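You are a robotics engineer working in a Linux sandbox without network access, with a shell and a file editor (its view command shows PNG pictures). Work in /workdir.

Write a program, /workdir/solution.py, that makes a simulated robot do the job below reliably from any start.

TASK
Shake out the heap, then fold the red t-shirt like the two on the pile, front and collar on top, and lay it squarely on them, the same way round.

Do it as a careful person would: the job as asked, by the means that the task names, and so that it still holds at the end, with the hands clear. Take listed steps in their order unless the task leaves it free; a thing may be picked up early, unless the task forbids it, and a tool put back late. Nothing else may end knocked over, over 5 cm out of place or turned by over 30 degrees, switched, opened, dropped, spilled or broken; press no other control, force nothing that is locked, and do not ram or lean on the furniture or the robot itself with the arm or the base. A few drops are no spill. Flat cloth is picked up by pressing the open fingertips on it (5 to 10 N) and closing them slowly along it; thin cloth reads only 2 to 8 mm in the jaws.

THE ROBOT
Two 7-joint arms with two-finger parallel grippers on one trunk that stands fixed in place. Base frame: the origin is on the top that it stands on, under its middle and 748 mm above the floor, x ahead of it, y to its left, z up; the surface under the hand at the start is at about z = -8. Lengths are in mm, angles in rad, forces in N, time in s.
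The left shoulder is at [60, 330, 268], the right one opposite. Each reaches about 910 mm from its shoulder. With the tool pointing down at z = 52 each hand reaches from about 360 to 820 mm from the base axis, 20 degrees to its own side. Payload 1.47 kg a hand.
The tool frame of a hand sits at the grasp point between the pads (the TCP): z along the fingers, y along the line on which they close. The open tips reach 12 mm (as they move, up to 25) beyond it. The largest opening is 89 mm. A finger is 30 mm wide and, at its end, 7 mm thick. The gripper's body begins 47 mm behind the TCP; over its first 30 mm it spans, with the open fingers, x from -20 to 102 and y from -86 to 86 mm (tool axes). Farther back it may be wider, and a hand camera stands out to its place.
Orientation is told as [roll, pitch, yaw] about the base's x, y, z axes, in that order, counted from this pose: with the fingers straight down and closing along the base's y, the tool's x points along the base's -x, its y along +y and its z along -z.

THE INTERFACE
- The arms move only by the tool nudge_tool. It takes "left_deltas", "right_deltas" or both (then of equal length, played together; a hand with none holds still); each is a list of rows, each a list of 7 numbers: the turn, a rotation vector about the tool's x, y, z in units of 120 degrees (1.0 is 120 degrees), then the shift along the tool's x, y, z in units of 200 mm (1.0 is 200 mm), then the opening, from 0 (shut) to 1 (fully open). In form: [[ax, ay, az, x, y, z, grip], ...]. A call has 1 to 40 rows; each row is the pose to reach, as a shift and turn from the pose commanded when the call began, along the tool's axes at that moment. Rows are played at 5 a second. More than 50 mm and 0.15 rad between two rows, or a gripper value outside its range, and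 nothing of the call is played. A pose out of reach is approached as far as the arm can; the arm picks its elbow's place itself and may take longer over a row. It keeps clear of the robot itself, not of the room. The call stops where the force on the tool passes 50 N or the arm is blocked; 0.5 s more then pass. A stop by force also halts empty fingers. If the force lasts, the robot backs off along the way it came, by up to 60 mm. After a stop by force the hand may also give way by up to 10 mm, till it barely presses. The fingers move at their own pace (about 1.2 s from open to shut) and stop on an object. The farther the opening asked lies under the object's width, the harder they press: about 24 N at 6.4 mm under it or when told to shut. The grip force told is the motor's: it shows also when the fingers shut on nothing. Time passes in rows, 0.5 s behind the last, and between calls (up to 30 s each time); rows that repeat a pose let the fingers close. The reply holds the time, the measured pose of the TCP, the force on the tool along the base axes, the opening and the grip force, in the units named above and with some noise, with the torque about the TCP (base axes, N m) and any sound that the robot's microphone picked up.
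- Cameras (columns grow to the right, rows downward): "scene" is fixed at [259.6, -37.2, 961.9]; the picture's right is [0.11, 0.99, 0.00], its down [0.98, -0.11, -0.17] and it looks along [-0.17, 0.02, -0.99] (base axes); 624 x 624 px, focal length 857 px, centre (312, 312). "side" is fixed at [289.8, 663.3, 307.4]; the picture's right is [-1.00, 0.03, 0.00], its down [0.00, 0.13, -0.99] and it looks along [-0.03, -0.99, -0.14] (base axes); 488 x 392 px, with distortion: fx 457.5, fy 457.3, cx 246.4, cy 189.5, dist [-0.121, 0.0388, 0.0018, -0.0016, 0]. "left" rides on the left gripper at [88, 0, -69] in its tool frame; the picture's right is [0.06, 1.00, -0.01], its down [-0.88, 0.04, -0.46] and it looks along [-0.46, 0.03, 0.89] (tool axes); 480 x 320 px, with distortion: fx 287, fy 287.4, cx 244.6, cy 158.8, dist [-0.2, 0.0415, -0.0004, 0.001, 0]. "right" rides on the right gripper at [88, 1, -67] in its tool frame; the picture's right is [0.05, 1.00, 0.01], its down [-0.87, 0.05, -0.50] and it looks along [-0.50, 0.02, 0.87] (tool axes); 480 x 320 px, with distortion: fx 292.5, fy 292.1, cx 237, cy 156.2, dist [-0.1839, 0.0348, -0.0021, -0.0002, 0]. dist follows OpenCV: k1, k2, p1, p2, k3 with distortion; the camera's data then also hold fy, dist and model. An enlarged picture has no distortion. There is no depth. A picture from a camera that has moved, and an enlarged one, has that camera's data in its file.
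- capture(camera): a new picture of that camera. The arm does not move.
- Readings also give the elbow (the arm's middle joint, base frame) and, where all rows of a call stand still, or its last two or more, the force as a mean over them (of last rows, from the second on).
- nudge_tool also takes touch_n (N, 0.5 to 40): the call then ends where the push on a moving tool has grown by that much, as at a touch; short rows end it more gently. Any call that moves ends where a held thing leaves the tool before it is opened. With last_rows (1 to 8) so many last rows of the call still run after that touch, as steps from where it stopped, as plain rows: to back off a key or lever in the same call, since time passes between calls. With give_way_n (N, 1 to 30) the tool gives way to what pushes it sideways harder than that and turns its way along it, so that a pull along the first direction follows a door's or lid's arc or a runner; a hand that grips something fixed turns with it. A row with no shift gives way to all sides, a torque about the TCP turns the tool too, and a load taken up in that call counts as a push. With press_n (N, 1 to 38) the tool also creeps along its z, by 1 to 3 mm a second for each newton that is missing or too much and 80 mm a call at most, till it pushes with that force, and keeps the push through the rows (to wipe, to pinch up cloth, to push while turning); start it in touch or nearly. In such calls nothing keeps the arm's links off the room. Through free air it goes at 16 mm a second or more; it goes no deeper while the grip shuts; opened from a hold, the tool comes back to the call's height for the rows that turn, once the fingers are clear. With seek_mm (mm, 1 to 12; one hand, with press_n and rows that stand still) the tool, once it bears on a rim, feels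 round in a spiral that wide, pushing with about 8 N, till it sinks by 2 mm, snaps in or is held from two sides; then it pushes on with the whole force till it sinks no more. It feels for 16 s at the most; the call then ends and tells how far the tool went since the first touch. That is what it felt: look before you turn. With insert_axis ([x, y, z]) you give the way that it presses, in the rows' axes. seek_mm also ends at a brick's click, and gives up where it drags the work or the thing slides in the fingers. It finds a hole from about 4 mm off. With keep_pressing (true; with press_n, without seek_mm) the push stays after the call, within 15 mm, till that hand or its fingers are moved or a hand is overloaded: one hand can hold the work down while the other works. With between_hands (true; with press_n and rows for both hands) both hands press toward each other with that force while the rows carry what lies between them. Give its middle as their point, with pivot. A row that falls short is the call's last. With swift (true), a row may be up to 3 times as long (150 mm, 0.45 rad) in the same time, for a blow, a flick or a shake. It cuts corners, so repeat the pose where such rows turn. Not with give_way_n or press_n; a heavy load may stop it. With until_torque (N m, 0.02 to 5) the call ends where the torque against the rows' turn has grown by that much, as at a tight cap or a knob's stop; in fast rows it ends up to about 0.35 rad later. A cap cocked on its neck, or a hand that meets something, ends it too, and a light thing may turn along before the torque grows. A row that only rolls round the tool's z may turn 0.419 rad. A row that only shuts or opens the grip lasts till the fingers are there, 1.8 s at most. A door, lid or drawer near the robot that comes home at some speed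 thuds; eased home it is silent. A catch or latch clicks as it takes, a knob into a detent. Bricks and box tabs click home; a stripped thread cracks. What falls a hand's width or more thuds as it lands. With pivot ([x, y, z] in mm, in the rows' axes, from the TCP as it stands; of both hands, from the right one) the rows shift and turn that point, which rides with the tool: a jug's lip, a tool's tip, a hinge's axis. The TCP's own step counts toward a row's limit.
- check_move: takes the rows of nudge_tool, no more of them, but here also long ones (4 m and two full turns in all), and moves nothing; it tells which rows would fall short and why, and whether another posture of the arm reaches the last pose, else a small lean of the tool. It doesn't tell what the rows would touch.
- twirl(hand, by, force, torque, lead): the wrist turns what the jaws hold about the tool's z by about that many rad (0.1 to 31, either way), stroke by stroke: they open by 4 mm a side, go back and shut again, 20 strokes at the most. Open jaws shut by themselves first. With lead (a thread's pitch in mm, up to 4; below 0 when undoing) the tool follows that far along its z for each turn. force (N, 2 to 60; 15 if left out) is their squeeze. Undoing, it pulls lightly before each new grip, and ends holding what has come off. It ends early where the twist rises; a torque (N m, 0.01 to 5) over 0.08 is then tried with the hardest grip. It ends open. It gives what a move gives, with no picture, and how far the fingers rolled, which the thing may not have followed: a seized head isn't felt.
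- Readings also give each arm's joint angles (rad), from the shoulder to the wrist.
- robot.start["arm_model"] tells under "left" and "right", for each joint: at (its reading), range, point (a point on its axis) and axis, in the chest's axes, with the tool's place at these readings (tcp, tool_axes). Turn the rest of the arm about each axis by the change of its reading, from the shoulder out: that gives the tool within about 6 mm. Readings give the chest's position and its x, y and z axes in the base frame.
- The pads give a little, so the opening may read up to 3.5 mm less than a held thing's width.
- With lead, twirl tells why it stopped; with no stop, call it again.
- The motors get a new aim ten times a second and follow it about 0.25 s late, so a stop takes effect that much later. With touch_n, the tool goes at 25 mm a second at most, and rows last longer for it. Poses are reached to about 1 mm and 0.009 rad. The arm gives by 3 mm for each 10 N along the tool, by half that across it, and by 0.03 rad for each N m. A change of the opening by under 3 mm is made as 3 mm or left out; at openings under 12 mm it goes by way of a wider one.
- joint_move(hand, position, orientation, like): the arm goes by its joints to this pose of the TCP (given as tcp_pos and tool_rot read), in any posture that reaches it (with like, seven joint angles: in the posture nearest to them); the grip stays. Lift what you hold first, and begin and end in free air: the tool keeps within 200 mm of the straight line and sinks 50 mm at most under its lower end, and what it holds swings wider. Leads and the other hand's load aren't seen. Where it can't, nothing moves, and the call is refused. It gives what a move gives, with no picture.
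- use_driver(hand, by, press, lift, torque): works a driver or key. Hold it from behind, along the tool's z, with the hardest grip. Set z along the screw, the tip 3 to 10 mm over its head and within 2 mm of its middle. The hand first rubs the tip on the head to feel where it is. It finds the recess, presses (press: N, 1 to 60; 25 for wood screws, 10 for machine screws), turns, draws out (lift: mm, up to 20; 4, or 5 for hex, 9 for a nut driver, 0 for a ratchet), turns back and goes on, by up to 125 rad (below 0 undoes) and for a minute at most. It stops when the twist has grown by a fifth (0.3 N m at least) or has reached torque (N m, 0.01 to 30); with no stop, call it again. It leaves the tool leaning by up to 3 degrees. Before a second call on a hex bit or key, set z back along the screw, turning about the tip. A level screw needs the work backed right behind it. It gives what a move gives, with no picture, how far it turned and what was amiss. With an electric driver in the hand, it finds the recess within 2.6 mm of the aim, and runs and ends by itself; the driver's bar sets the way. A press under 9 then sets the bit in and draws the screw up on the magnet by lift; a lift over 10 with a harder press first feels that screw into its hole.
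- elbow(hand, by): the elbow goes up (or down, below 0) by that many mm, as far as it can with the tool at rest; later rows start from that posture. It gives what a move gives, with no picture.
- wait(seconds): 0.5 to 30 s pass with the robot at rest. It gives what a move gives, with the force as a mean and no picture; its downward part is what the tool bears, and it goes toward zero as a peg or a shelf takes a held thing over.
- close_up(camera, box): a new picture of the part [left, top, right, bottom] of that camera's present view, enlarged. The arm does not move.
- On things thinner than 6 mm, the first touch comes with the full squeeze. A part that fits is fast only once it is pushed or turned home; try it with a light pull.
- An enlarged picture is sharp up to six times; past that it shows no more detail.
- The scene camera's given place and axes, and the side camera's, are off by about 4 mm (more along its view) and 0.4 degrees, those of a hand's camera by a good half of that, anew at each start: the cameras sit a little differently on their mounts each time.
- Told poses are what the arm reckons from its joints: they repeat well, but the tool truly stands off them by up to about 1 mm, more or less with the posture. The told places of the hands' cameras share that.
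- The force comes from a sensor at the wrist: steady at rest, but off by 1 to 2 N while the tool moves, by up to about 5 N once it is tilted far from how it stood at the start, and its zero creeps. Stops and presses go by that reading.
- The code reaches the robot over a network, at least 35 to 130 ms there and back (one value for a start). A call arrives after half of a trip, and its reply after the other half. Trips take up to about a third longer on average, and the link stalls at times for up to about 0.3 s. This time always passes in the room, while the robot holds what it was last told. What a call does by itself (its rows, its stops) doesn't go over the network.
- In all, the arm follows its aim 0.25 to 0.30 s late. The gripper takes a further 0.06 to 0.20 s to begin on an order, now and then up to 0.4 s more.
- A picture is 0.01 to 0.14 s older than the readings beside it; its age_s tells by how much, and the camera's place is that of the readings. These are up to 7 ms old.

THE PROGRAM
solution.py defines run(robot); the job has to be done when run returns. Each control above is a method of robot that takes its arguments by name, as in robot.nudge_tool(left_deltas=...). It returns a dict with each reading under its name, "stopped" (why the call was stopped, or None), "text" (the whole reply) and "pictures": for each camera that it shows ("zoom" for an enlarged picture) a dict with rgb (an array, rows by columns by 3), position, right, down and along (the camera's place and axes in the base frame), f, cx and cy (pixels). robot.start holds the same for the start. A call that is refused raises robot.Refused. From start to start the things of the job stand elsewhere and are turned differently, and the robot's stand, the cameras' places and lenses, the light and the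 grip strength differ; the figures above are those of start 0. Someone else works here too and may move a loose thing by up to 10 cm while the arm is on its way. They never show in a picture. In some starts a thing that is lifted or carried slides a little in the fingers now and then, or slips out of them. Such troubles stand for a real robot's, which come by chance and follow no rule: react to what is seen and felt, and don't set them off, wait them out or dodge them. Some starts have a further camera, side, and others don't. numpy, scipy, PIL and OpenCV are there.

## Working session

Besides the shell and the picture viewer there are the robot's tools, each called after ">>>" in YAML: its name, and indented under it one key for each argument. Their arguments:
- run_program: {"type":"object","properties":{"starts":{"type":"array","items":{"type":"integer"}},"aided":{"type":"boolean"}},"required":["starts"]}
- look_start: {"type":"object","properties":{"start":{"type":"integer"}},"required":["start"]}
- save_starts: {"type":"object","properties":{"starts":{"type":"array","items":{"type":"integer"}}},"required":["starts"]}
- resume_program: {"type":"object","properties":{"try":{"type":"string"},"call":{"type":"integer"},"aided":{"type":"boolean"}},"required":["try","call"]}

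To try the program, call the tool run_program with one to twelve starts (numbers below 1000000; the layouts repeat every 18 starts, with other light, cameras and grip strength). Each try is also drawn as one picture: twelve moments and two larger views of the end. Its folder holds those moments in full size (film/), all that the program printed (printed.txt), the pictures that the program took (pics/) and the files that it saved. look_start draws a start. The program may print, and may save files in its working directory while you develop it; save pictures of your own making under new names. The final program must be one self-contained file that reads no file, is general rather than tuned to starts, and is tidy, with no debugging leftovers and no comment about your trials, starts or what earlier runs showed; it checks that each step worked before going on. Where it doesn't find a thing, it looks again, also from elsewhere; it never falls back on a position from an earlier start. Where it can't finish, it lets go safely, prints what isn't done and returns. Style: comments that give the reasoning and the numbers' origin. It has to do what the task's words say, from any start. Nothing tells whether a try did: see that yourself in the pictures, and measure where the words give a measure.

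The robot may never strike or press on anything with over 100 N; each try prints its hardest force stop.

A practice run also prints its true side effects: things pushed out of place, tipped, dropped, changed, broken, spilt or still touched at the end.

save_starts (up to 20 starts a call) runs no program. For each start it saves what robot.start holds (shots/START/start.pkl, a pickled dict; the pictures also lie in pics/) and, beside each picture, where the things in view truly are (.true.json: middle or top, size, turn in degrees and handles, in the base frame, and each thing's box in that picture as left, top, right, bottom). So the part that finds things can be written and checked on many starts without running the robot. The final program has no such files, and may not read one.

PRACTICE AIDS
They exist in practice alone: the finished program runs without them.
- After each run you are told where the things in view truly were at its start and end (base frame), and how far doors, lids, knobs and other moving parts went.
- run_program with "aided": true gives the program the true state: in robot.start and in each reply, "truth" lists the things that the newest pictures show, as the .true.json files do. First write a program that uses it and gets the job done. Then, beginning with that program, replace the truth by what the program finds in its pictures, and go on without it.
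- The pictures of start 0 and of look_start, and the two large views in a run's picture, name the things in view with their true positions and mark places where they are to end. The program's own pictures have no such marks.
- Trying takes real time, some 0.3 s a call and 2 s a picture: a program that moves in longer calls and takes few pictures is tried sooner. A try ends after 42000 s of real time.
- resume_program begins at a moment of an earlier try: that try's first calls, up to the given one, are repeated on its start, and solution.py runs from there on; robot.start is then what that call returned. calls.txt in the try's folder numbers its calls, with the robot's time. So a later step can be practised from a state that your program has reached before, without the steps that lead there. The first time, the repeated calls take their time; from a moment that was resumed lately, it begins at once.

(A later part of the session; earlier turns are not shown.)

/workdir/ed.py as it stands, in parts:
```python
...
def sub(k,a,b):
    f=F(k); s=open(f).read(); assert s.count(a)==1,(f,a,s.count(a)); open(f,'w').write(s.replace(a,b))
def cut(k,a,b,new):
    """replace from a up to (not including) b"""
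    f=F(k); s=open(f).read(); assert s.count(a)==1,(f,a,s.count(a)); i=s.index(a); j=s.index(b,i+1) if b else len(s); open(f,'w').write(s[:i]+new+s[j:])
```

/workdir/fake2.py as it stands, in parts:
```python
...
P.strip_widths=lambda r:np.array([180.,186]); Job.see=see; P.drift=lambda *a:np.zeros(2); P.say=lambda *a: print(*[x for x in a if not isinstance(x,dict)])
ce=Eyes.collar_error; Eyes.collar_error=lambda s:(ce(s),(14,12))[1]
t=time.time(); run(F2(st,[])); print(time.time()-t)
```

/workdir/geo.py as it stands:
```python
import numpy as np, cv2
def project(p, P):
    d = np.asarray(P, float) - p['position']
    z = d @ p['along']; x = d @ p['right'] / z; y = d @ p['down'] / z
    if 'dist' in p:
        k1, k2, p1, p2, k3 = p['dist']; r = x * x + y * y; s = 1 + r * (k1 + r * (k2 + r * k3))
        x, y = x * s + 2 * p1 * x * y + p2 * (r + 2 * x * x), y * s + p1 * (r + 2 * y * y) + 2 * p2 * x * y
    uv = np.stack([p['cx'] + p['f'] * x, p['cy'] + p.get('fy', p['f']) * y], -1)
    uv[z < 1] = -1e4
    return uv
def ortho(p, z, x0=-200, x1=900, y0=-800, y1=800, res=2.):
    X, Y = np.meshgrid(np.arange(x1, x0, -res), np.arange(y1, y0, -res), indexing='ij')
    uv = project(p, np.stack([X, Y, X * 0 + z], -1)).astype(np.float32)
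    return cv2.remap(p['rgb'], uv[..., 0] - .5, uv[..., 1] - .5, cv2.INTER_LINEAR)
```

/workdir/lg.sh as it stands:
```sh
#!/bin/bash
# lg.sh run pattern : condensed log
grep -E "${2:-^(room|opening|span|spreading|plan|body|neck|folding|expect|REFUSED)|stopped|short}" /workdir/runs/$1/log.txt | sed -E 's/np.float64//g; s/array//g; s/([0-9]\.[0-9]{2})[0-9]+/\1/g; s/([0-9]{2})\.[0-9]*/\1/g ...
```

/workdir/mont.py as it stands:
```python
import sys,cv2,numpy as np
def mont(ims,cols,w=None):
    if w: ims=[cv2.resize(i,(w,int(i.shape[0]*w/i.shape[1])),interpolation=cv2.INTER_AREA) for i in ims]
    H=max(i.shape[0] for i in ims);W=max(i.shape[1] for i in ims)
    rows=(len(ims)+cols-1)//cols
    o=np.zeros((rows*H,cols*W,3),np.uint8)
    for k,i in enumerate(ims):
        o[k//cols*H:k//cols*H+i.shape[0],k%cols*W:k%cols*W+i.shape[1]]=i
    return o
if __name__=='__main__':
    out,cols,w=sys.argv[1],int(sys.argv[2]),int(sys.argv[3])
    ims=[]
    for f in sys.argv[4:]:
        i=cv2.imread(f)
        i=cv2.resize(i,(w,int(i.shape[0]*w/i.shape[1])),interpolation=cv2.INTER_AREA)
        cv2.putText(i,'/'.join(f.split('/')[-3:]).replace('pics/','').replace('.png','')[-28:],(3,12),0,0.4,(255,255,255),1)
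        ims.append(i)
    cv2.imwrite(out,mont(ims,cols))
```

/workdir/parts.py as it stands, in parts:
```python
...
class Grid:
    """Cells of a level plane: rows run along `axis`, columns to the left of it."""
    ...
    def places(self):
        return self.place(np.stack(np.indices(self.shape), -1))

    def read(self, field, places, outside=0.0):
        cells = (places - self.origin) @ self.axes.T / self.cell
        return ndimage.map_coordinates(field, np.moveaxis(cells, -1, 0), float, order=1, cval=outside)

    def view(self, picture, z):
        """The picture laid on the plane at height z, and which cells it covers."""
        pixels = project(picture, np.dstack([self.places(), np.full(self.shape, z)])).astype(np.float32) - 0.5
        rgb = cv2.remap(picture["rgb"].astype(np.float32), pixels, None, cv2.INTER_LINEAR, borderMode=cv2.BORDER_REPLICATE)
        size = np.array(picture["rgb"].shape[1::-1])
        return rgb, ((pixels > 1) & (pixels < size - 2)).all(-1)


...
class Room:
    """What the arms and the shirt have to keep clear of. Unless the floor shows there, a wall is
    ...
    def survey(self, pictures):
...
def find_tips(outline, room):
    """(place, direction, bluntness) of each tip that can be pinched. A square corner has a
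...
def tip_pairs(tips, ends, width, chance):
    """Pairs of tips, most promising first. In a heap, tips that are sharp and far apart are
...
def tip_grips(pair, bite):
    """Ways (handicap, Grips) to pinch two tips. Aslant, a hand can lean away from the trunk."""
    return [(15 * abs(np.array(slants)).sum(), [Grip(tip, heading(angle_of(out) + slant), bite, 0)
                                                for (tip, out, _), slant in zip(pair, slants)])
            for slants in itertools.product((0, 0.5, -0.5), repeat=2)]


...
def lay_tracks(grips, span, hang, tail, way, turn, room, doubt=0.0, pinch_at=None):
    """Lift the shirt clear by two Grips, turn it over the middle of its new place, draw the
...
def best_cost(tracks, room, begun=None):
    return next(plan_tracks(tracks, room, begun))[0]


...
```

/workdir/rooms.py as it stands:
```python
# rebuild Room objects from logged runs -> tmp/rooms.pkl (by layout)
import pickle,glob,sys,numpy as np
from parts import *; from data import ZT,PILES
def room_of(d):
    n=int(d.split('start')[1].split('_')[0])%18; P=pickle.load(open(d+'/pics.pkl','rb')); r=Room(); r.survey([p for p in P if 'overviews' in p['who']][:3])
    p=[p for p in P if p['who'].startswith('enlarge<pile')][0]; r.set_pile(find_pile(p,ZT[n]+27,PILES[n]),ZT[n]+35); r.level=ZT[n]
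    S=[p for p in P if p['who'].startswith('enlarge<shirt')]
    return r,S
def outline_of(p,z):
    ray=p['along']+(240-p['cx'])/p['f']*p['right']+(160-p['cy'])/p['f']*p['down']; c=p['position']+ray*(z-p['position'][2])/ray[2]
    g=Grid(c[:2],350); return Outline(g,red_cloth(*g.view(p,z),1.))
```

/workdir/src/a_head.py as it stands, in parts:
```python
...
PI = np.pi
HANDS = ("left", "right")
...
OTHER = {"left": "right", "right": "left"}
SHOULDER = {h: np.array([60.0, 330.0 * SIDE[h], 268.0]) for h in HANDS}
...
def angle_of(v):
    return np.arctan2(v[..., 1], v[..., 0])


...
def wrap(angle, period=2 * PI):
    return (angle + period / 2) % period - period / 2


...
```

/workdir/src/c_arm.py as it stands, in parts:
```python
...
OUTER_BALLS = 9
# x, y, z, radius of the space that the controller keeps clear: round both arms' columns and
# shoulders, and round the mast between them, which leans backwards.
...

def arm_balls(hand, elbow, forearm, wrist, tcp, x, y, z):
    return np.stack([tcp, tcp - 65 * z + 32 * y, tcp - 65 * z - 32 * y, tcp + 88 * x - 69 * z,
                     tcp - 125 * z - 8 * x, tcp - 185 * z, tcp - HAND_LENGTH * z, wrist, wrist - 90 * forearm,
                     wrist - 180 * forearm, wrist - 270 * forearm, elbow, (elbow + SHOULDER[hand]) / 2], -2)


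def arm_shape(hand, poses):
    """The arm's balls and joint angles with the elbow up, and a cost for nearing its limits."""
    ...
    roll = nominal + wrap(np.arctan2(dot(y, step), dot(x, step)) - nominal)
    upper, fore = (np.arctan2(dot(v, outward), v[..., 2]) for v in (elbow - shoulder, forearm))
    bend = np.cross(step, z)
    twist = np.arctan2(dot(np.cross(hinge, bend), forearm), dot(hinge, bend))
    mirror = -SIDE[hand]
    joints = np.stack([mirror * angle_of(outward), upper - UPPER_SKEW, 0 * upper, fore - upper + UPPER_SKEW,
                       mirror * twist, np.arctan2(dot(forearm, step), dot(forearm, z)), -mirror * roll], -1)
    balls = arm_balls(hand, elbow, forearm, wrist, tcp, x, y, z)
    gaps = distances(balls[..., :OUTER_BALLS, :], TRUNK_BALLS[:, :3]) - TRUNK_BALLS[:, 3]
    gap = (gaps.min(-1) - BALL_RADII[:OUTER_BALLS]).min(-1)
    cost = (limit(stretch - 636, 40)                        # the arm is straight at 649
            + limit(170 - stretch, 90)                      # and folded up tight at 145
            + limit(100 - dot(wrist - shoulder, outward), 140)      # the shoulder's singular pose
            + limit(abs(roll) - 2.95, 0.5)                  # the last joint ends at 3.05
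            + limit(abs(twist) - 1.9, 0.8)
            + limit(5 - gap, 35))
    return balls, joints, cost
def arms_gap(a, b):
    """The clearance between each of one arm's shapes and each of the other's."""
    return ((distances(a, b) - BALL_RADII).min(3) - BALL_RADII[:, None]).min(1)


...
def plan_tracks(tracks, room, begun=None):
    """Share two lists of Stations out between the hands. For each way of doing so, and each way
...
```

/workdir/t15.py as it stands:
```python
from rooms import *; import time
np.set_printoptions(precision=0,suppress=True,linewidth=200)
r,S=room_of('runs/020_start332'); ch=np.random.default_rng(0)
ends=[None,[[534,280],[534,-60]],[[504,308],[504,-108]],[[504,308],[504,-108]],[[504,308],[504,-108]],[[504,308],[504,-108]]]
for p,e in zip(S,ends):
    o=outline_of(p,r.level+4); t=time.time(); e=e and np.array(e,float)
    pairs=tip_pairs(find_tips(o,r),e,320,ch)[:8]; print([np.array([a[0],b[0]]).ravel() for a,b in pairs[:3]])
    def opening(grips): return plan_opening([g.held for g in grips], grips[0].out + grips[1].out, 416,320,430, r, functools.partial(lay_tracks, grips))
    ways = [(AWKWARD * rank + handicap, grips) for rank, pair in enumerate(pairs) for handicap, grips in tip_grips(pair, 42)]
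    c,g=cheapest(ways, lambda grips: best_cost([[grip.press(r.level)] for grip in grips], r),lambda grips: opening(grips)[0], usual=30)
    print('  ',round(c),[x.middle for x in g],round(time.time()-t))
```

```bash
cd /workdir && sed -i 's/(ce(s),(14,12))\[1\]/(ce(s),12)[1]/' fake2.py && cat > t16.py <<'E'
from rooms import *; import time; from t11 import why
np.set_printoptions(precision=2,suppress=True,linewidth=200)
for d in ('020_start332','019_start314'):
  r,S=room_of('runs/'+d); o=outline_of(S[0],r.level+4)
  pair=tip_pairs(find_tips(o,r),None,320,None)[0]; print(pair)
  for h,g in tip_grips(pair,42)[:3]:
    tr=lay_tracks(g,416,285,np.array([248.,150]),np.array([1.,0]),wrap(PI/2-angle_of(g[0].held-g[1].held),PI),r,30)
    c,pl=next(plan_tracks(tr,r)); print(h,round(c),round(best_cost([t[:1] for t in tr],r)),[np.round(arm_shape(k,pl[k])[2]).astype(int)[:6] for k in HANDS], [round(arms_gap(arm_shape('left',a[None])[0],arm_shape('right',b[None])[0])[0,0]) for a,b in zip(pl['left'][:5],pl['right'])])
    print(why('left',pl['left'][0],r))
E
OMP_NUM_THREADS=1 timeout 500 python3 t16.py
```

```text
((array([253.61,  44.94]), array([ 0.39, -0.92]), 0.2873883543830796), (array([165.61, 276.94]), array([0.19, 0.98]), 0.2834906823073597))
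0 672 664 [array([662,   1,   0,   0,   0,   0]), array([0, 0, 0, 0, 0, 0])] [50, 27, 33, 47, 276]
left [161.69 256.3   -7.8    2.95   0.44  -0.08  42.  ] strain 662 room 0 gap -10 (np.int64(8), np.int64(8)) stretch 169 out 169 j [ 0.45 -0.27 -0.    3.04  0.15  0.82  0.13]
7.5 1689 1683 [array([1681,    1,    0,    0,    0,    0]), array([0, 0, 0, 0, 0, 0])] [65, 34, 31, 51, 294]
left [172.06 256.95  -7.8    3.45   0.43   0.14  42.  ] strain 1681 room 0 gap -18 (np.int64(8), np.int64(8)) stretch 160 out 160 j [ 0.24 -0.31 -0.    3.07  0.32  0.79  0.27]
7.5 1115 477 [array([1079,   12,    0,    0,    0,    0]), array([0, 0, 0, 0, 0, 0])] [36, 1, 33, 43, 223]
left [152.28 260.71  -7.8    2.45   0.35  -0.29  42.  ] strain 1079 room 0 gap -14 (np.int64(8), np.int64(8)) stretch 165 out 165 j [ 0.66 -0.29 -0.    3.05 -0.01  0.83 -0.01]
((array([251.12,  39.51]), array([ 0.37, -0.93]), 0.2832308375023117), (array([163.12, 271.51]), array([0.19, 0.98]), 0.28193161347707174))
0 670 663 [array([660,   2,   0,   0,   0,   0]), array([0, 0, 0, 0, 0, 0])] [50, 24, 40, 42, 276]
left [159.22 250.87  -7.8    2.96   0.44  -0.08  42.  ] strain 660 room 0 gap -10 (np.int64(8), np.int64(8)) stretch 169 out 169 j [ 0.48 -0.27 -0.    3.04  0.17  0.82  0.14]
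7.5 1886 1880 [array([1878,    1,    0,    0,    0,    0]), array([0, 0, 0, 0, 0, 0])] [65, 34, 30, 30, 272]
left [169.59 251.53  -7.8    3.46   0.43   0.14  42.  ] strain 1878 room 0 gap -20 (np.int64(8), np.int64(8)) stretch 158 out 158 j [ 0.27 -0.31 -0.    3.08  0.34  0.79  0.29]
7.5 952 451 [array([930,   4,   0,   0,   0,   0]), array([0, 0, 0, 0, 0, 0])] [36, 9, 28, 42, 222]
left [149.81 255.26  -7.8    2.46   0.35  -0.29  42.  ] strain 930 room 0 gap -13 (np.int64(8), np.int64(8)) stretch 166 out 166 j [ 0.69 -0.29 -0.    3.05  0.    0.83  0.  ]
```

```bash
cd /workdir && cat > p3.py <<'E'
from ed import *
cut('c','# x, y, z, radius of the space','def arm_balls(','''# x, y, z, radius of the space that the controller keeps a hand out of: round both arms' columns
# and shoulders, and round the mast between them, which leans backwards.
TRUNK_BALLS = {hand: np.array([[60, y, z, 97] for y in (330, -330) for z in (20, 80, 140, 200)]
                              + [[*SHOULDER[hand], 97], [*SHOULDER[OTHER[hand]], 115]]
                              + [[10, 0, 50, 62], [60, 0, 55, 35]]
                              + [[-0.2 * z, 0, z, 37] for z in range(130, 900, 60)], float) for hand in HANDS}


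''')
sub('c',"TRUNK_BALLS[:, :3]) - TRUNK_BALLS[:, 3]","TRUNK_BALLS[hand][:, :3]) - TRUNK_BALLS[hand][:, 3]")
E
python3 p3.py; sed -i 's/TRUNK_BALLS\[/TRUNK_BALLS[hand][/g' t11.py; grep -n "TRUNK_BALLS = " -A4 tmp/src_018/c_arm.py; ./build.sh dev scr.py; OMP_NUM_THREADS=1 timeout 100 python3 t15.py | head -2; OMP_NUM_THREADS=1 timeout 400 python3 fake2.py 2>&1 | grep -v route | cut -c1-160 | tail -4
```

```text
55:TRUNK_BALLS = np.array([[60, y, z, 97] for y in (330, -330) for z in (20, 80, 140, 200, 268)]
56-                       + [[10, 0, 50, 62], [60, 0, 55, 35]]
57-                       + [[-0.2 * z, 0, z, 37] for z in range(130, 900, 60)], float)
58-
59-
1937 solution.py
[array([254.,  45., 166., 277.]), array([289.,  86., 166., 277.]), array([103., 221., 254.,  45.])]
   26 [array([245.,  64.]), array([162., 256.])] 11
neckline 7.949345395322684 -3
edges [-18.  20.  21.  10.] size 200 224 turn -3.0 over 10 rough 7.7 True
The red shirt lies folded on the pile.
27.41051936149597
```

>>> run_program:
  starts: [343,345,346,347,349,350,351,352,354,356,357,358]
  aided: true

```text
start 343: the program ran to its end; ended at 319 s after 126 calls; force stops 0; side effects: none; picture: runs/021_start343/film.png
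truly, at the start (base frame, mm): red t-shirt middle [157.0, 69.0, 32.0], its own corners (two of the hem, then the upper outer ends) [[237.0, 67.0, 1.0], [164.0, 65.0, 1.0], [116.0, 171.0, 1.0], [206.0, -13.0, 1.0]], the middle of its top edge [76.0, 98.0, 5.0], 21% lying open; red patch lead middle [259.0, 418.0, 3.0]; red banana plug middle [192.0, 395.0, 6.0], turned 136.0 degrees; folded yellow t-shirt middle [368.0, -347.0, 30.0]; blue patch lead middle [331.0, 503.0, 2.0]; folded blue t-shirt middle [363.0, -354.0, 10.0]; blue banana plug middle [229.0, 478.0, 6.0], turned 87.0 degrees
truly, at the end (base frame, mm): red t-shirt middle [334.0, -10.0, 5.0], its own corners (two of the hem, then the upper outer ends) [[500.0, -197.0, 21.0], [230.0, -235.0, 13.0], [136.0, 39.0, 1.0], [501.0, 89.0, 1.0]], the middle of its top edge [302.0, 183.0, 2.0], 89% lying open
The red shirt is not folded and on the pile: FLAT OK.

start 345: the program ran to its end; ended at 122 s after 64 calls; force stops 0; side effects: none; picture: runs/021_start345/film.png
truly, at the start (base frame, mm): red t-shirt middle [327.0, -50.0, 29.0], its own corners (two of the hem, then the upper outer ends) [[251.0, -27.0, -2.0], [321.0, -45.0, -2.0], [339.0, -160.0, -2.0], [301.0, 41.0, -2.0]], the middle of its top edge [398.0, -100.0, 2.0], 20% lying open; red banana plug middle [381.0, -450.0, 3.0], turned -76.0 degrees; red banana plug middle [387.0, -476.0, 3.0], turned -71.0 degrees; red patch lead middle [290.0, -492.0, 0.0]; blue banana plug middle [388.0, -532.0, 3.0], turned -88.0 degrees; folded yellow t-shirt middle [371.0, 284.0, 27.0]; blue patch lead middle [291.0, -564.0, 0.0]; blue banana plug middle [390.0, -590.0, 3.0], turned -88.0 degrees; folded blue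 t-shirt middle [375.0, 291.0, 7.0]
truly, at the end (base frame, mm): red t-shirt middle [318.0, 6.0, 23.0], its own corners (two of the hem, then the upper outer ends) [[335.0, 23.0, -1.0], [278.0, 25.0, -2.0], [422.0, 23.0, 2.0], [302.0, 41.0, 25.0]], the middle of its top edge [327.0, 53.0, 16.0], 20% lying open
The red shirt is not folded and on the pile: the red shirt is nowhere to be seen.

start 346: the program ran to its end; ended at 613 s after 205 calls; force stops 0; side effects: none; picture: runs/021_start346/film.png
truly, at the start (base frame, mm): red t-shirt middle [355.0, -35.0, 22.0], its own corners (two of the hem, then the upper outer ends) [[285.0, -72.0, -8.0], [347.0, -35.0, -8.0], [441.0, -104.0, -8.0], [272.0, 12.0, -8.0]], the middle of its top edge [440.0, -20.0, -4.0], 20% lying open; red banana plug middle [334.0, -396.0, -4.0], turned -42.0 degrees; red banana plug middle [357.0, -442.0, -4.0], turned -24.0 degrees; folded yellow t-shirt middle [354.0, 171.0, 20.0]; blue banana plug middle [382.0, -532.0, -4.0], turned -89.0 degrees; folded blue t-shirt middle [358.0, 178.0, 0.0]; red patch lead middle [275.0, -485.0, -7.0]; blue banana plug middle [383.0, -590.0, -4.0], turned -89.0 degrees; blue patch lead middle [284.0, -564.0, -7.0]
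truly, at the end (base frame, mm): red t-shirt middle [359.0, -182.0, -4.0], its own corners (two of the hem, then the upper outer ends) [[612.0, -57.0, -5.0], [556.0, -352.0, 0.0], [233.0, -380.0, -8.0], [296.0, -16.0, -8.0]], the middle of its top edge [163.0, -142.0, -4.0], 93% lying open; red banana plug middle [357.0, -442.0, -4.0], turned -25.0 degrees; red banana plug middle [334.0, -396.0, -4.0], turned -43.0 degrees; blue banana plug middle [382.0, -532.0, -4.0], turned -89.0 degrees; folded yellow t-shirt middle [354.0, 171.0, 20.0]; blue banana plug middle [383.0, -590.0, -4.0], turned -89.0 degrees; folded blue t-shirt middle [358.0, 178.0, 0.0]; red patch lead middle [275.0, -485.0, -7.0]; blue patch lead middle [284.0, -564.0, -7.0]; wiring chart middle [662.0, -724.0, 123.0], turned -89.0 degrees
Trying again: the arms cannot do that where the shirt lies.
The red shirt is not folded and on the pile: the shirt would not lie flat.

start 347: the program ran to its end; ended at 205 s after 89 calls; force stops 0; side effects: none; picture: runs/021_start347/film.png
truly, at the start (base frame, mm): red t-shirt middle [367.0, 34.0, 31.0], its own corners (two of the hem, then the upper outer ends) [[289.0, 52.0, 1.0], [361.0, 39.0, 1.0], [385.0, -75.0, 0.0], [336.0, 123.0, 0.0]], the middle of its top edge [440.0, -13.0, 5.0], 21% lying open; red banana plug middle [352.0, -314.0, 5.0], turned -99.0 degrees; folded yellow t-shirt middle [419.0, 327.0, 29.0]; red patch lead middle [234.0, -328.0, 2.0]; folded blue t-shirt middle [428.0, 329.0, 9.0]; red banana plug middle [302.0, -393.0, 5.0], turned -100.0 degrees
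truly, at the end (base frame, mm): red t-shirt middle [341.0, -1.0, 4.0], its own corners (two of the hem, then the upper outer ends) [[582.0, 122.0, 2.0], [540.0, -191.0, 9.0], [210.0, -175.0, 0.0], [284.0, 216.0, 7.0]], the middle of its top edge [148.0, 20.0, 2.0], 94% lying open
The red shirt is not folded and on the pile: FLAT OK.

start 349: the program ran to its end; ended at 666 s after 226 calls; force stops 0; side effects: none; picture: runs/021_start349/film.png
truly, at the start (base frame, mm): red t-shirt middle [328.0, -42.0, 29.0], its own corners (two of the hem, then the upper outer ends) [[251.0, -61.0, -1.0], [321.0, -40.0, -1.0], [394.0, -131.0, -2.0], [260.0, 24.0, -2.0]], the middle of its top edge [415.0, -50.0, 2.0], 20% lying open; folded yellow t-shirt middle [294.0, 311.0, 27.0]; folded blue t-shirt middle [299.0, 318.0, 7.0]; red banana plug middle [389.0, -391.0, 3.0], turned -101.0 degrees; red banana plug middle [356.0, -409.0, 3.0], turned -77.0 degrees; red patch lead middle [277.0, -391.0, 0.0]; blue banana plug middle [405.0, -465.0, 3.0], turned -75.0 degrees; blue banana plug middle [413.0, -526.0, 3.0], turned -112.0 degrees; blue patch lead middle [315.0, -512.0, 0.0]
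truly, at the end (base frame, mm): red t-shirt middle [432.0, -41.0, 2.0], its own corners (two of the hem, then the upper outer ends) [[289.0, -229.0, 8.0], [542.0, -256.0, 12.0], [568.0, 47.0, -2.0], [265.0, 112.0, 18.0]], the middle of its top edge [441.0, 143.0, -1.0], 87% lying open; red banana plug middle [389.0, -391.0, 3.0], turned -101.0 degrees; red banana plug middle [356.0, -409.0, 3.0], turned -77.0 degrees; blue banana plug middle [405.0, -465.0, 3.0], turned -75.0 degrees; red patch lead middle [277.0, -391.0, 0.0]; blue patch lead middle [315.0, -512.0, 0.0]; wiring chart middle [668.0, -652.0, 130.0], turned -85.0 degrees
The red shirt is not folded and on the pile: the shirt would not lie flat.

start 350: the program ran to its end; ended at 340 s after 160 calls; force stops 0; side effects: none; picture: runs/021_start350/film.png
truly, at the start (base frame, mm): red t-shirt middle [196.0, 151.0, 24.0], its own corners (two of the hem, then the upper outer ends) [[275.0, 144.0, -6.0], [203.0, 147.0, -6.0], [161.0, 256.0, -7.0], [240.0, 67.0, -7.0]], the middle of its top edge [117.0, 185.0, -3.0], 21% lying open; red patch lead middle [234.0, 505.0, -5.0]; red banana plug middle [177.0, 461.0, -2.0], turned 87.0 degrees; red banana plug middle [115.0, 490.0, -2.0], turned 111.0 degrees; blue banana plug middle [169.0, 585.0, -2.0], turned 115.0 degrees; folded yellow t-shirt middle [286.0, -213.0, 22.0]; blue patch lead middle [221.0, 651.0, -5.0]
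truly, at the end (base frame, mm): red t-shirt middle [296.0, -223.0, 34.0], its own corners (two of the hem, then the upper outer ends) [[188.0, -243.0, 37.0], [200.0, -161.0, 33.0], [263.0, -176.0, 32.0], [283.0, -254.0, 33.0]], the middle of its top edge [190.0, -219.0, 33.0], 24% lying open; folded yellow t-shirt middle [289.0, -213.0, 16.0]; folded blue t-shirt middle [281.0, -220.0, 0.0]; red patch lead middle [234.0, 505.0, -5.0]; red banana plug middle [177.0, 461.0, -2.0], turned 87.0 degrees; blue banana plug middle [169.0, 585.0, -2.0], turned 115.0 degrees; red banana plug middle [115.0, 490.0, -2.0], turned 111.0 degrees; blue patch lead middle [221.0, 651.0, -5.0]; blue banana plug middle [115.0, 604.0, -2.0], turned 134.0 degrees
edges [  5.   2.  14. -15.] size 168 214 turn 4.0 over 6 rough 5.0 True
The red shirt lies folded on the pile.

start 351: the program ran to its end; ended at 325 s after 167 calls; force stops 0; side effects: none; picture: runs/021_start351/film.png
truly, at the start (base frame, mm): red t-shirt middle [286.0, 184.0, 29.0], its own corners (two of the hem, then the upper outer ends) [[365.0, 176.0, -1.0], [292.0, 180.0, -1.0], [253.0, 290.0, -2.0], [328.0, 100.0, -2.0]], the middle of its top edge [207.0, 220.0, 3.0], 21% lying open; folded yellow t-shirt middle [177.0, -125.0, 27.0]; red patch lead middle [288.0, 514.0, 0.0]; folded blue t-shirt middle [170.0, -120.0, 7.0]; red banana plug middle [235.0, 588.0, 3.0], turned 56.0 degrees; blue patch lead middle [329.0, 673.0, 0.0]; blue banana plug middle [247.0, 658.0, 3.0], turned 81.0 degrees; red banana plug middle [167.0, 520.0, 3.0], turned 80.0 degrees; blue banana plug middle [218.0, 677.0, 3.0], turned 94.0 degrees
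truly, at the end (base frame, mm): red t-shirt middle [178.0, -148.0, 42.0], its own corners (two of the hem, then the upper outer ends) [[99.0, -60.0, 36.0], [198.0, -83.0, 26.0], [184.0, -156.0, 33.0], [208.0, -97.0, 52.0]], the middle of its top edge [171.0, -27.0, 40.0], 26% lying open; folded yellow t-shirt middle [177.0, -127.0, 21.0]; folded blue t-shirt middle [170.0, -121.0, 5.0]; red patch lead middle [288.0, 514.0, 0.0]; red banana plug middle [167.0, 520.0, 3.0], turned 80.0 degrees
truly, parts that move: door bolt slides from 0 (shut) to 40 (open) mm: 0 at the start, 0 to 0 on the way, 0 at the end
edges [ 1. 16.  2. -3.] size 173 234 turn 0.0 over 6 rough 7.7 True
The red shirt lies folded on the pile.

start 352: the program ran to its end; ended at 626 s after 198 calls; force stops 0; side effects: none; picture: runs/021_start352/film.png
truly, at the start (base frame, mm): red t-shirt middle [178.0, -176.0, 28.0], its own corners (two of the hem, then the upper outer ends) [[102.0, -198.0, -3.0], [171.0, -174.0, -3.0], [249.0, -261.0, -3.0], [107.0, -113.0, -3.0]], the middle of its top edge [265.0, -179.0, 1.0], 20% lying open; blue banana plug middle [271.0, -560.0, 2.0], turned -40.0 degrees; red banana plug middle [262.0, -413.0, 2.0], turned -72.0 degrees; wiring chart middle [560.0, -751.0, 129.0], turned -83.0 degrees; blue banana plug middle [216.0, -597.0, 2.0], turned -20.0 degrees; red banana plug middle [194.0, -545.0, 2.0], turned -102.0 degrees; folded yellow t-shirt middle [156.0, 158.0, 26.0]; red patch lead middle [140.0, -463.0, -1.0]; blue patch lead middle [183.0, -646.0, -1.0]; folded blue t-shirt middle [161.0, 165.0, 6.0]
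truly, at the end (base frame, mm): red t-shirt middle [372.0, -247.0, 0.0], its own corners (two of the hem, then the upper outer ends) [[220.0, -27.0, -2.0], [527.0, -31.0, 0.0], [546.0, -337.0, 4.0], [202.0, -335.0, -3.0]], the middle of its top edge [369.0, -445.0, -2.0], 92% lying open; folded yellow t-shirt middle [156.0, 158.0, 26.0]; folded blue t-shirt middle [161.0, 165.0, 6.0]
Trying again: the arms cannot do that where the shirt lies.
Trying again: the arms cannot do that where the shirt lies.
The red shirt is not folded and on the pile: the shirt would not lie flat.

start 354: the program ran to its end; ended at 432 s after 186 calls; force stops 0; side effects: none; picture: runs/021_start354/film.png
truly, at the start (base frame, mm): red t-shirt middle [386.0, -13.0, 25.0], its own corners (two of the hem, then the upper outer ends) [[308.0, -27.0, -6.0], [379.0, -10.0, -6.0], [447.0, -105.0, -6.0], [323.0, 57.0, -6.0]], the middle of its top edge [472.0, -26.0, -2.0], 21% lying open; red banana plug middle [460.0, -278.0, -1.0], turned -84.0 degrees; red banana plug middle [471.0, -330.0, -1.0], turned -75.0 degrees; folded yellow t-shirt middle [376.0, 313.0, 23.0]; red patch lead middle [369.0, -323.0, -4.0]; folded blue t-shirt middle [376.0, 321.0, 3.0]; blue banana plug middle [467.0, -447.0, -1.0], turned -114.0 degrees; blue patch lead middle [371.0, -445.0, -4.0]
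truly, at the end (base frame, mm): red t-shirt middle [452.0, -43.0, -1.0], its own corners (two of the hem, then the upper outer ends) [[303.0, 183.0, -4.0], [589.0, 169.0, 8.0], [577.0, -159.0, 13.0], [317.0, -151.0, -6.0]], the middle of its top edge [449.0, -236.0, -5.0], 86% lying open
The red shirt is not folded and on the pile: FLAT OK.

start 356: the program ran to its end; ended at 608 s after 212 calls; force stops 0; side effects: tp red1 a was pushed out of place; picture: runs/021_start356/film.png
truly, at the start (base frame, mm): red t-shirt middle [337.0, 6.0, 22.0], its own corners (two of the hem, then the upper outer ends) [[259.0, -6.0, -8.0], [330.0, 9.0, -8.0], [395.0, -89.0, -8.0], [276.0, 78.0, -8.0]], the middle of its top edge [423.0, -10.0, -4.0], 21% lying open; red banana plug middle [322.0, -315.0, -4.0], turned -82.0 degrees; folded yellow t-shirt middle [317.0, 232.0, 20.0]; folded blue t-shirt middle [317.0, 240.0, 0.0]; red banana plug middle [304.0, -403.0, -4.0], turned -90.0 degrees; red patch lead middle [215.0, -359.0, -7.0]; blue banana plug middle [284.0, -491.0, -4.0], turned -97.0 degrees; blue banana plug middle [277.0, -549.0, -4.0], turned -97.0 degrees
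truly, at the end (base frame, mm): red t-shirt middle [384.0, -79.0, -1.0], its own corners (two of the hem, then the upper outer ends) [[649.0, -121.0, -2.0], [476.0, 126.0, -8.0], [218.0, 9.0, -8.0], [393.0, -208.0, -9.0]], the middle of its top edge [236.0, -185.0, -8.0], 81% lying open; red patch lead middle [442.0, -204.0, -6.0]; folded yellow t-shirt middle [316.0, 237.0, 21.0]; folded blue t-shirt middle [317.0, 240.0, 0.0]; red banana plug middle [473.0, -298.0, -4.0], turned -147.0 degrees; red banana plug middle [365.0, -245.0, -3.0], turned 128.0 degrees
The red shirt is not folded and on the pile: the shirt would not lie flat.

start 357: the program ran to its end; ended at 630 s after 214 calls; force stops 1, the hardest at 63 N; side effects: none; picture: runs/021_start357/film.png
truly, at the start (base frame, mm): red t-shirt middle [275.0, -99.0, 30.0], its own corners (two of the hem, then the upper outer ends) [[196.0, -91.0, -1.0], [269.0, -94.0, -1.0], [309.0, -204.0, -1.0], [232.0, -14.0, -1.0]], the middle of its top edge [354.0, -133.0, 3.0], 21% lying open; red banana plug middle [302.0, -404.0, 3.0], turned -59.0 degrees; red banana plug middle [291.0, -511.0, 4.0], turned -73.0 degrees; blue banana plug middle [293.0, -533.0, 3.0], turned -83.0 degrees; wiring chart middle [574.0, -722.0, 130.0], turned -88.0 degrees; red patch lead middle [203.0, -473.0, 0.0]; blue banana plug middle [265.0, -626.0, 4.0], turned -98.0 degrees; folded yellow t-shirt middle [341.0, 303.0, 28.0]
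truly, at the end (base frame, mm): red t-shirt middle [333.0, -44.0, 8.0], its own corners (two of the hem, then the upper outer ends) [[557.0, -143.0, 0.0], [394.0, -260.0, 16.0], [149.0, -16.0, 27.0], [395.0, 84.0, -1.0]], the middle of its top edge [242.0, 114.0, 3.0], 73% lying open
Trying again: stopped in row 2 (right hand): the force on the tool passed its limit at 63 N (the readings are from after the stop); the commanded pose is now the measured one.
Trying again: a pinch came up empty.
The red shirt is not folded and on the pile: FLAT OK.

start 358: the program ran to its end; ended at 36 s after 20 calls; force stops 0; side effects: none; picture: runs/021_start358/film.png
truly, at the start (base frame, mm): red t-shirt middle [324.0, -171.0, 32.0], its own corners (two of the hem, then the upper outer ends) [[245.0, -174.0, 1.0], [318.0, -167.0, 1.0], [372.0, -271.0, 1.0], [271.0, -93.0, 1.0]], the middle of its top edge [408.0, -195.0, 5.0], 20% lying open; red banana plug middle [366.0, -421.0, 6.0], turned -103.0 degrees; folded yellow t-shirt middle [382.0, 202.0, 30.0]; red patch lead middle [251.0, -442.0, 3.0]; red banana plug middle [326.0, -496.0, 6.0], turned -97.0 degrees; folded blue t-shirt middle [386.0, 210.0, 10.0]; blue patch lead middle [277.0, -577.0, 3.0]
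truly, at the end (base frame, mm): red t-shirt middle [324.0, -171.0, 32.0], its own corners (two of the hem, then the upper outer ends) [[245.0, -174.0, 1.0], [318.0, -167.0, 1.0], [372.0, -271.0, 1.0], [271.0, -93.0, 1.0]], the middle of its top edge [408.0, -195.0, 5.0], 20% lying open; folded yellow t-shirt middle [382.0, 202.0, 30.0]; folded blue t-shirt middle [386.0, 210.0, 10.0]
The red shirt is not folded and on the pile: the bench's top was not felt.
```

```bash
cd /workdir; grep touch_bench runs/021_start358/log.txt | tail -3 | cut -c1-250; tail -5 runs/021_start358/calls.txt | cut -c1-200; grep -B3 -A1 "63 N" runs/021_start357/log.txt | cut -c1-260; python3 st.py '021_start346,021_start349,021_start352' 220 8
```

```text
[23s t=24.6] swing<reach<touch_bench<get_bearings<wor  | r [ 242 -500  405] F[0.3, 0.3, -0.2] w88.8 el[  -4 -275  553] j7 0.0
[24s t=25.8] touch_bench<get_bearings<work  | l [350 460  44] F[-0.2, -0.1, -0.3] w40.3 el[ 80 340 565] j7 -2.4
[28s t=33.5] touch_bench<get_bearings<work  | l [351 460  -8] F[-0.1, -0.1, 0.1] w40.3 el[139 364 553] j7 -2.4
16 24.6 s joint_move
17 25.8 s nudge_tool
18 33.5 s nudge_tool
19 34.9 s nudge_tool
20 36.2 s nudge_tool
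opening 9.189337655592084 (array([ 505.28, -150.76]), array([-0.94, -0.34])) 409.78027310033775
[1904s t=326.6] follow<travel<lay<shake_out<spread<sprea  | l [474  55 377] F[0.8, -2.4, -0.3] w2.9 el[136 256 546] j7 -2.3 | r [ 601 -326  379] F[-1.1, 2.3, -0.6] w2.9 el[  74 -328  565] j7 2.6
[1943s t=331.0] follow<lay<shake_out<spread<spread<work  | l [166 -55  32] F[2.5, -3.6, 3.4] w2.9 el[ 78 231 548] j7 -1.9 | r [ 324 -452   45] F[12.1, 25.0, 36.1] w2.5 el[  63 -356  565] j7 1.6
[1951s t=332.0] release<lay<shake_out<spread<spread<work stopped in row 2 (right hand): the force on the tool passed its limit at 63 N (the readings are from | l [166 -53  30] F[-0.1, -0.1, 0.2] w42.4 el[ 79 230 548] j7 -1.8 | r [ 320 -450   47] F[-6.7, 10.3, 
[1961s t=333.4] let_go<spread<spread<work  | l [166 -53  90] F[0.1, -0.4, 0.1] w42.4 el[ 77 281 561] j7 -1.7 | r [ 321 -452  105] F[-0.1, -0.2, 0.0] w42.0 el[  -1 -346  559] j7 1.7
```

View /workdir/tmp/a.png

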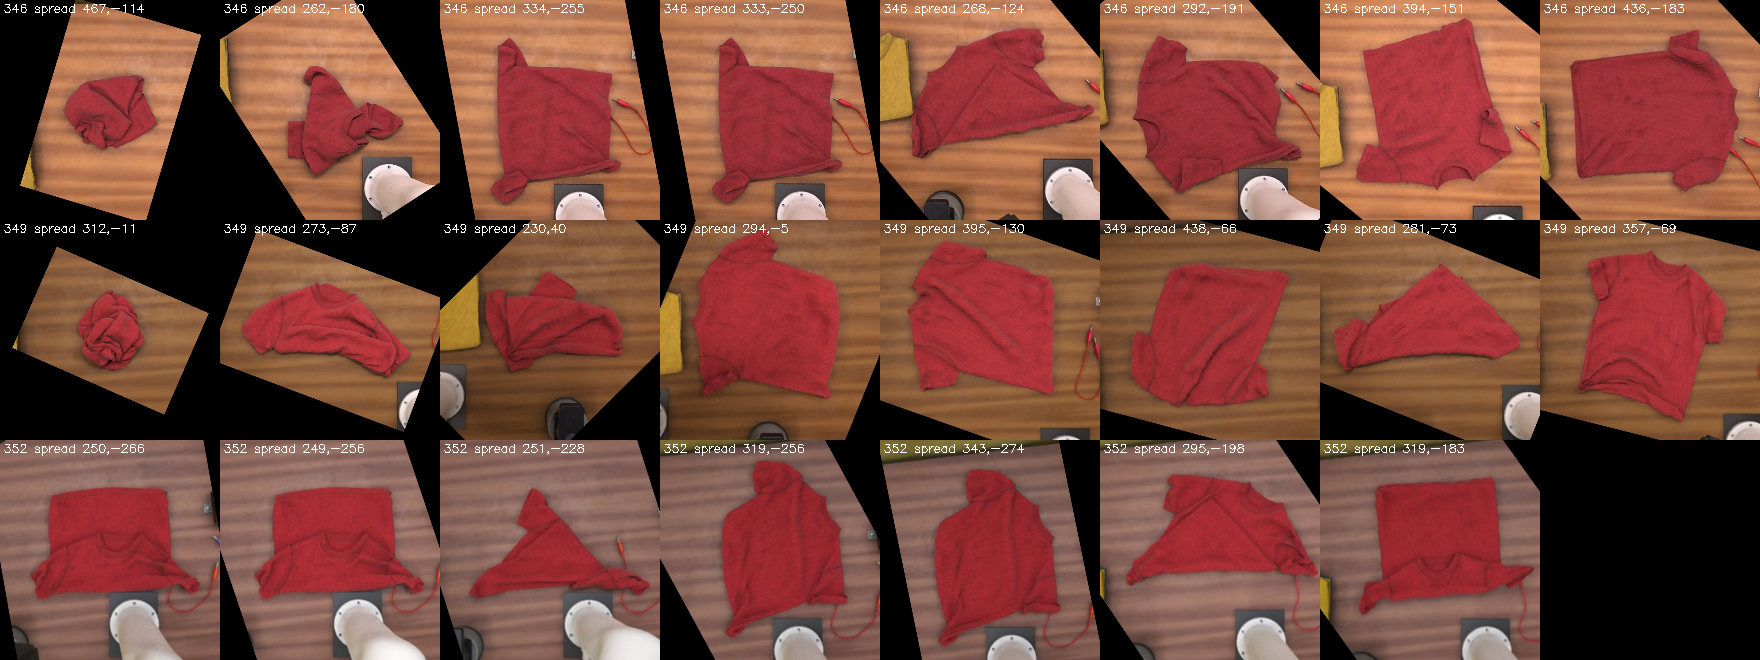

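```bash
cd /workdir && cat > ovw.py <<'E'
# ovw.py RUN.. : overview pictures + free map
from rooms import *
from mont import mont
ims=[]
for d in sys.argv[1:]:
    P=[p for p in pickle.load(open(f'runs/{d}/pics.pkl','rb')) if 'overviews' in p['who']][:2]; r=Room(); r.survey(P)
    g=Grid((330,0),(480,720),3.0); X=g.places(); A,B=(g.view(p,0)[0] for p in P)
    im=np.where(X[...,1:]>0,A,B); m=r.grid.read(r.margins,X,-99)<0; im[m]=im[m]*.5+[0,30,110]; im[...,1]=np.maximum(im[...,1],r.grid.read(r.heights,X)*.9); im=im.astype(np.uint8)[::-1,::-1,::-1]
    ims+=[p['rgb'][:,:,::-1].copy() for p in P]+[cv2.resize(im,(480,320))]
cv2.imwrite('tmp/a.png',mont(ims,3))
E
python3 ovw.py 021_start358 021_start357 021_start352; grep -E "^(plan|opening|tips)" runs/021_start357/log.txt | tail -22 | head -12| cut -c1-260; ./lg.sh 021_start352 '^(room|spreading|plan|   check|opening)' 230 | head -20
```

```text
opening 12.217507059196983 (array([ 522.05, -180.  ]), array([-1.,  0.])) 261.13404934852866
opening 12.217507059196983 (array([ 522.05, -180.  ]), array([-1.,  0.])) 261.13404934852866
tips [array([ 306.58, -210.35]), array([ 231.39, -460.43])]
plan 11 {'left': [[318.25, -204.63, -2.28, 2.03, -0.0, 0.0, 32.0], [234.95, 27.65, 3.72, 2.32, 0.0, 0.0, 0.0]], 'right': [[219.39, -465.42, -2.28, 1.97, 0.12, -0.28, 32.0], [234.95, -387.65, 3.72, 2.26, 0.48, -0.19, 0.0]]}
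opening 14.353027864689698 (array([524.19, -54.24]), array([-0.98,  0.17])) 299.1737005833108
opening 46.72767883748379 (array([ 513.48, -141.42]), array([-0.94, -0.34])) 361.4445003018856
opening 46.72767883748379 (array([ 513.48, -141.42]), array([-0.94, -0.34])) 361.4445003018856
tips [array([455.  , -25.92]), array([157.86, 179.88])]
plan 18 {'left': [[147.03, 187.07, -2.28, 0.99, -0.25, -0.37, 32.0], [172.68, -44.48, 3.72, 0.37, -0.05, -0.29, 0.0]], 'right': [[467.86, -27.79, -2.28, 1.43, -0.02, -0.15, 32.0], [314.72, -434.74, 3.72, 0.81, 0.08, -0.28, 0.0]]}
opening 9.189337655592084 (array([ 505.28, -150.76]), array([-0.94, -0.34])) 409.78027310033775
opening 36.28230774418993 (array([ 513.48, -141.42]), array([-0.94, -0.34])) 351.30948460012627
opening 36.28230774418993 (array([ 513.48, -141.42]), array([-0.94, -0.34])) 351.30948460012627
room -4.10 563 pile [153 158] 3.79 177 218 30 stacking 63 60,-60,0,0,40
opening 17 [ 462,-290 ],[-1.,0.] 177
opening 17 [ 462,-290 ],[-1.,0.] 177
plan 13 {'left': [[98,-109,-4.1,0.79,-0.11,-0.11,42],[174,-81,1.9,-0.05,0.0,0.0,0.0]],'right': [[248,-257,-4.1,3.38,0.29,0.07,42],[174,-498,1.9,2.53,0.37,-0.26,0.0]]}
 check can<approach<pinch<shake_out<spread<spre left hand would fall short: row 4 row 4: the arm would meet the other arm; short by 243 mm and 0.0 rad; another posture of the arm reaches the last pose
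plan 18 {'left': [[98,-109,-4.1,3.94,-0.11,-0.11,42],[174,-81,1.9,3.09,-0.15,0.01,0.0]],'right': [[248,-257,-4.1,3.38,0.29,0.07,42],[174,-498,1.9,2.53,0.37,-0.26,0.0]]}
 check can<approach<pinch<shake_out<spread<spre every row is in reach
opening 15 [ 463,-290 ],[-1.,0.] 411
spreading False 443 [370 ,-14],[-0.,-1.],30
plan 31 {'left': [[387,-119,-4.1,1.61,-0.01,0.15,33],[224,-38,1.9,3.14,-0.15,0.0,0.0]],'right': [[403,-401,-4.1,1.61,-0.01,0.15,34],[515,-34,1.9,3.14,-0.75,0.25,0.0]]}
 check can<approach<pinch<lay_by_hem<spread<spr left hand would fall short: row 13 row 13: the arm would meet the other arm; short by 73 mm and 0.15 rad; another posture of the arm reaches the last pose
plan 596 {'left': [[387,-119,-4.1,1.61,-0.01,0.15,33],[224,-38,1.9,3.14,0.0,0.0,0.0]],'right': [[403,-401,-4.1,4.75,-0.01,0.15,34],[515,-34,1.9,6.28,-0.3,0.0,0.0]]}
plan 5335 {'left': [[387,-119,-4.1,-1.53,0.02,-0.45,33],[224,-38,1.9,-0.0,-0.15,-0.25,0.0]],'right': [[403,-401,-4.1,1.61,-0.0,0.0,34],[515,-34,1.9,3.14,-0.75,0.25,0.0]]}
plan 5897 {'left': [[387,-119,-4.1,-1.53,0.02,-0.45,33],[224,-38,1.9,-0.0,0.15,-0.0,0.0]],'right': [[403,-401,-4.1,4.75,-0.0,0.0,34],[515,-34,1.9,6.28,-0.3,0.0,0.0]]}
opening 49 [ 452,-260 ],[-1.,0.] 381
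opening 49 [ 452,-260 ],[-1.,0.] 381
plan 23 {'left': [[378,-128,-4.1,2.37,-0.11,0.1,42],[164,-51,1.9,2.92,0.0,0.0,0.0]],'right': [[157,-480,-4.1,2.38,0.33,-0.31,42],[164,-468,1.9,2.92,0.38,-0.34,0.0]]}
 check can<approach<pinch<shake_out<spread<spre every row is in reach
opening 13 [ 438,-260 ],[-1.,0.] 458
opening 38 [ 453,-181],[-0.94,-0.34] 278
```

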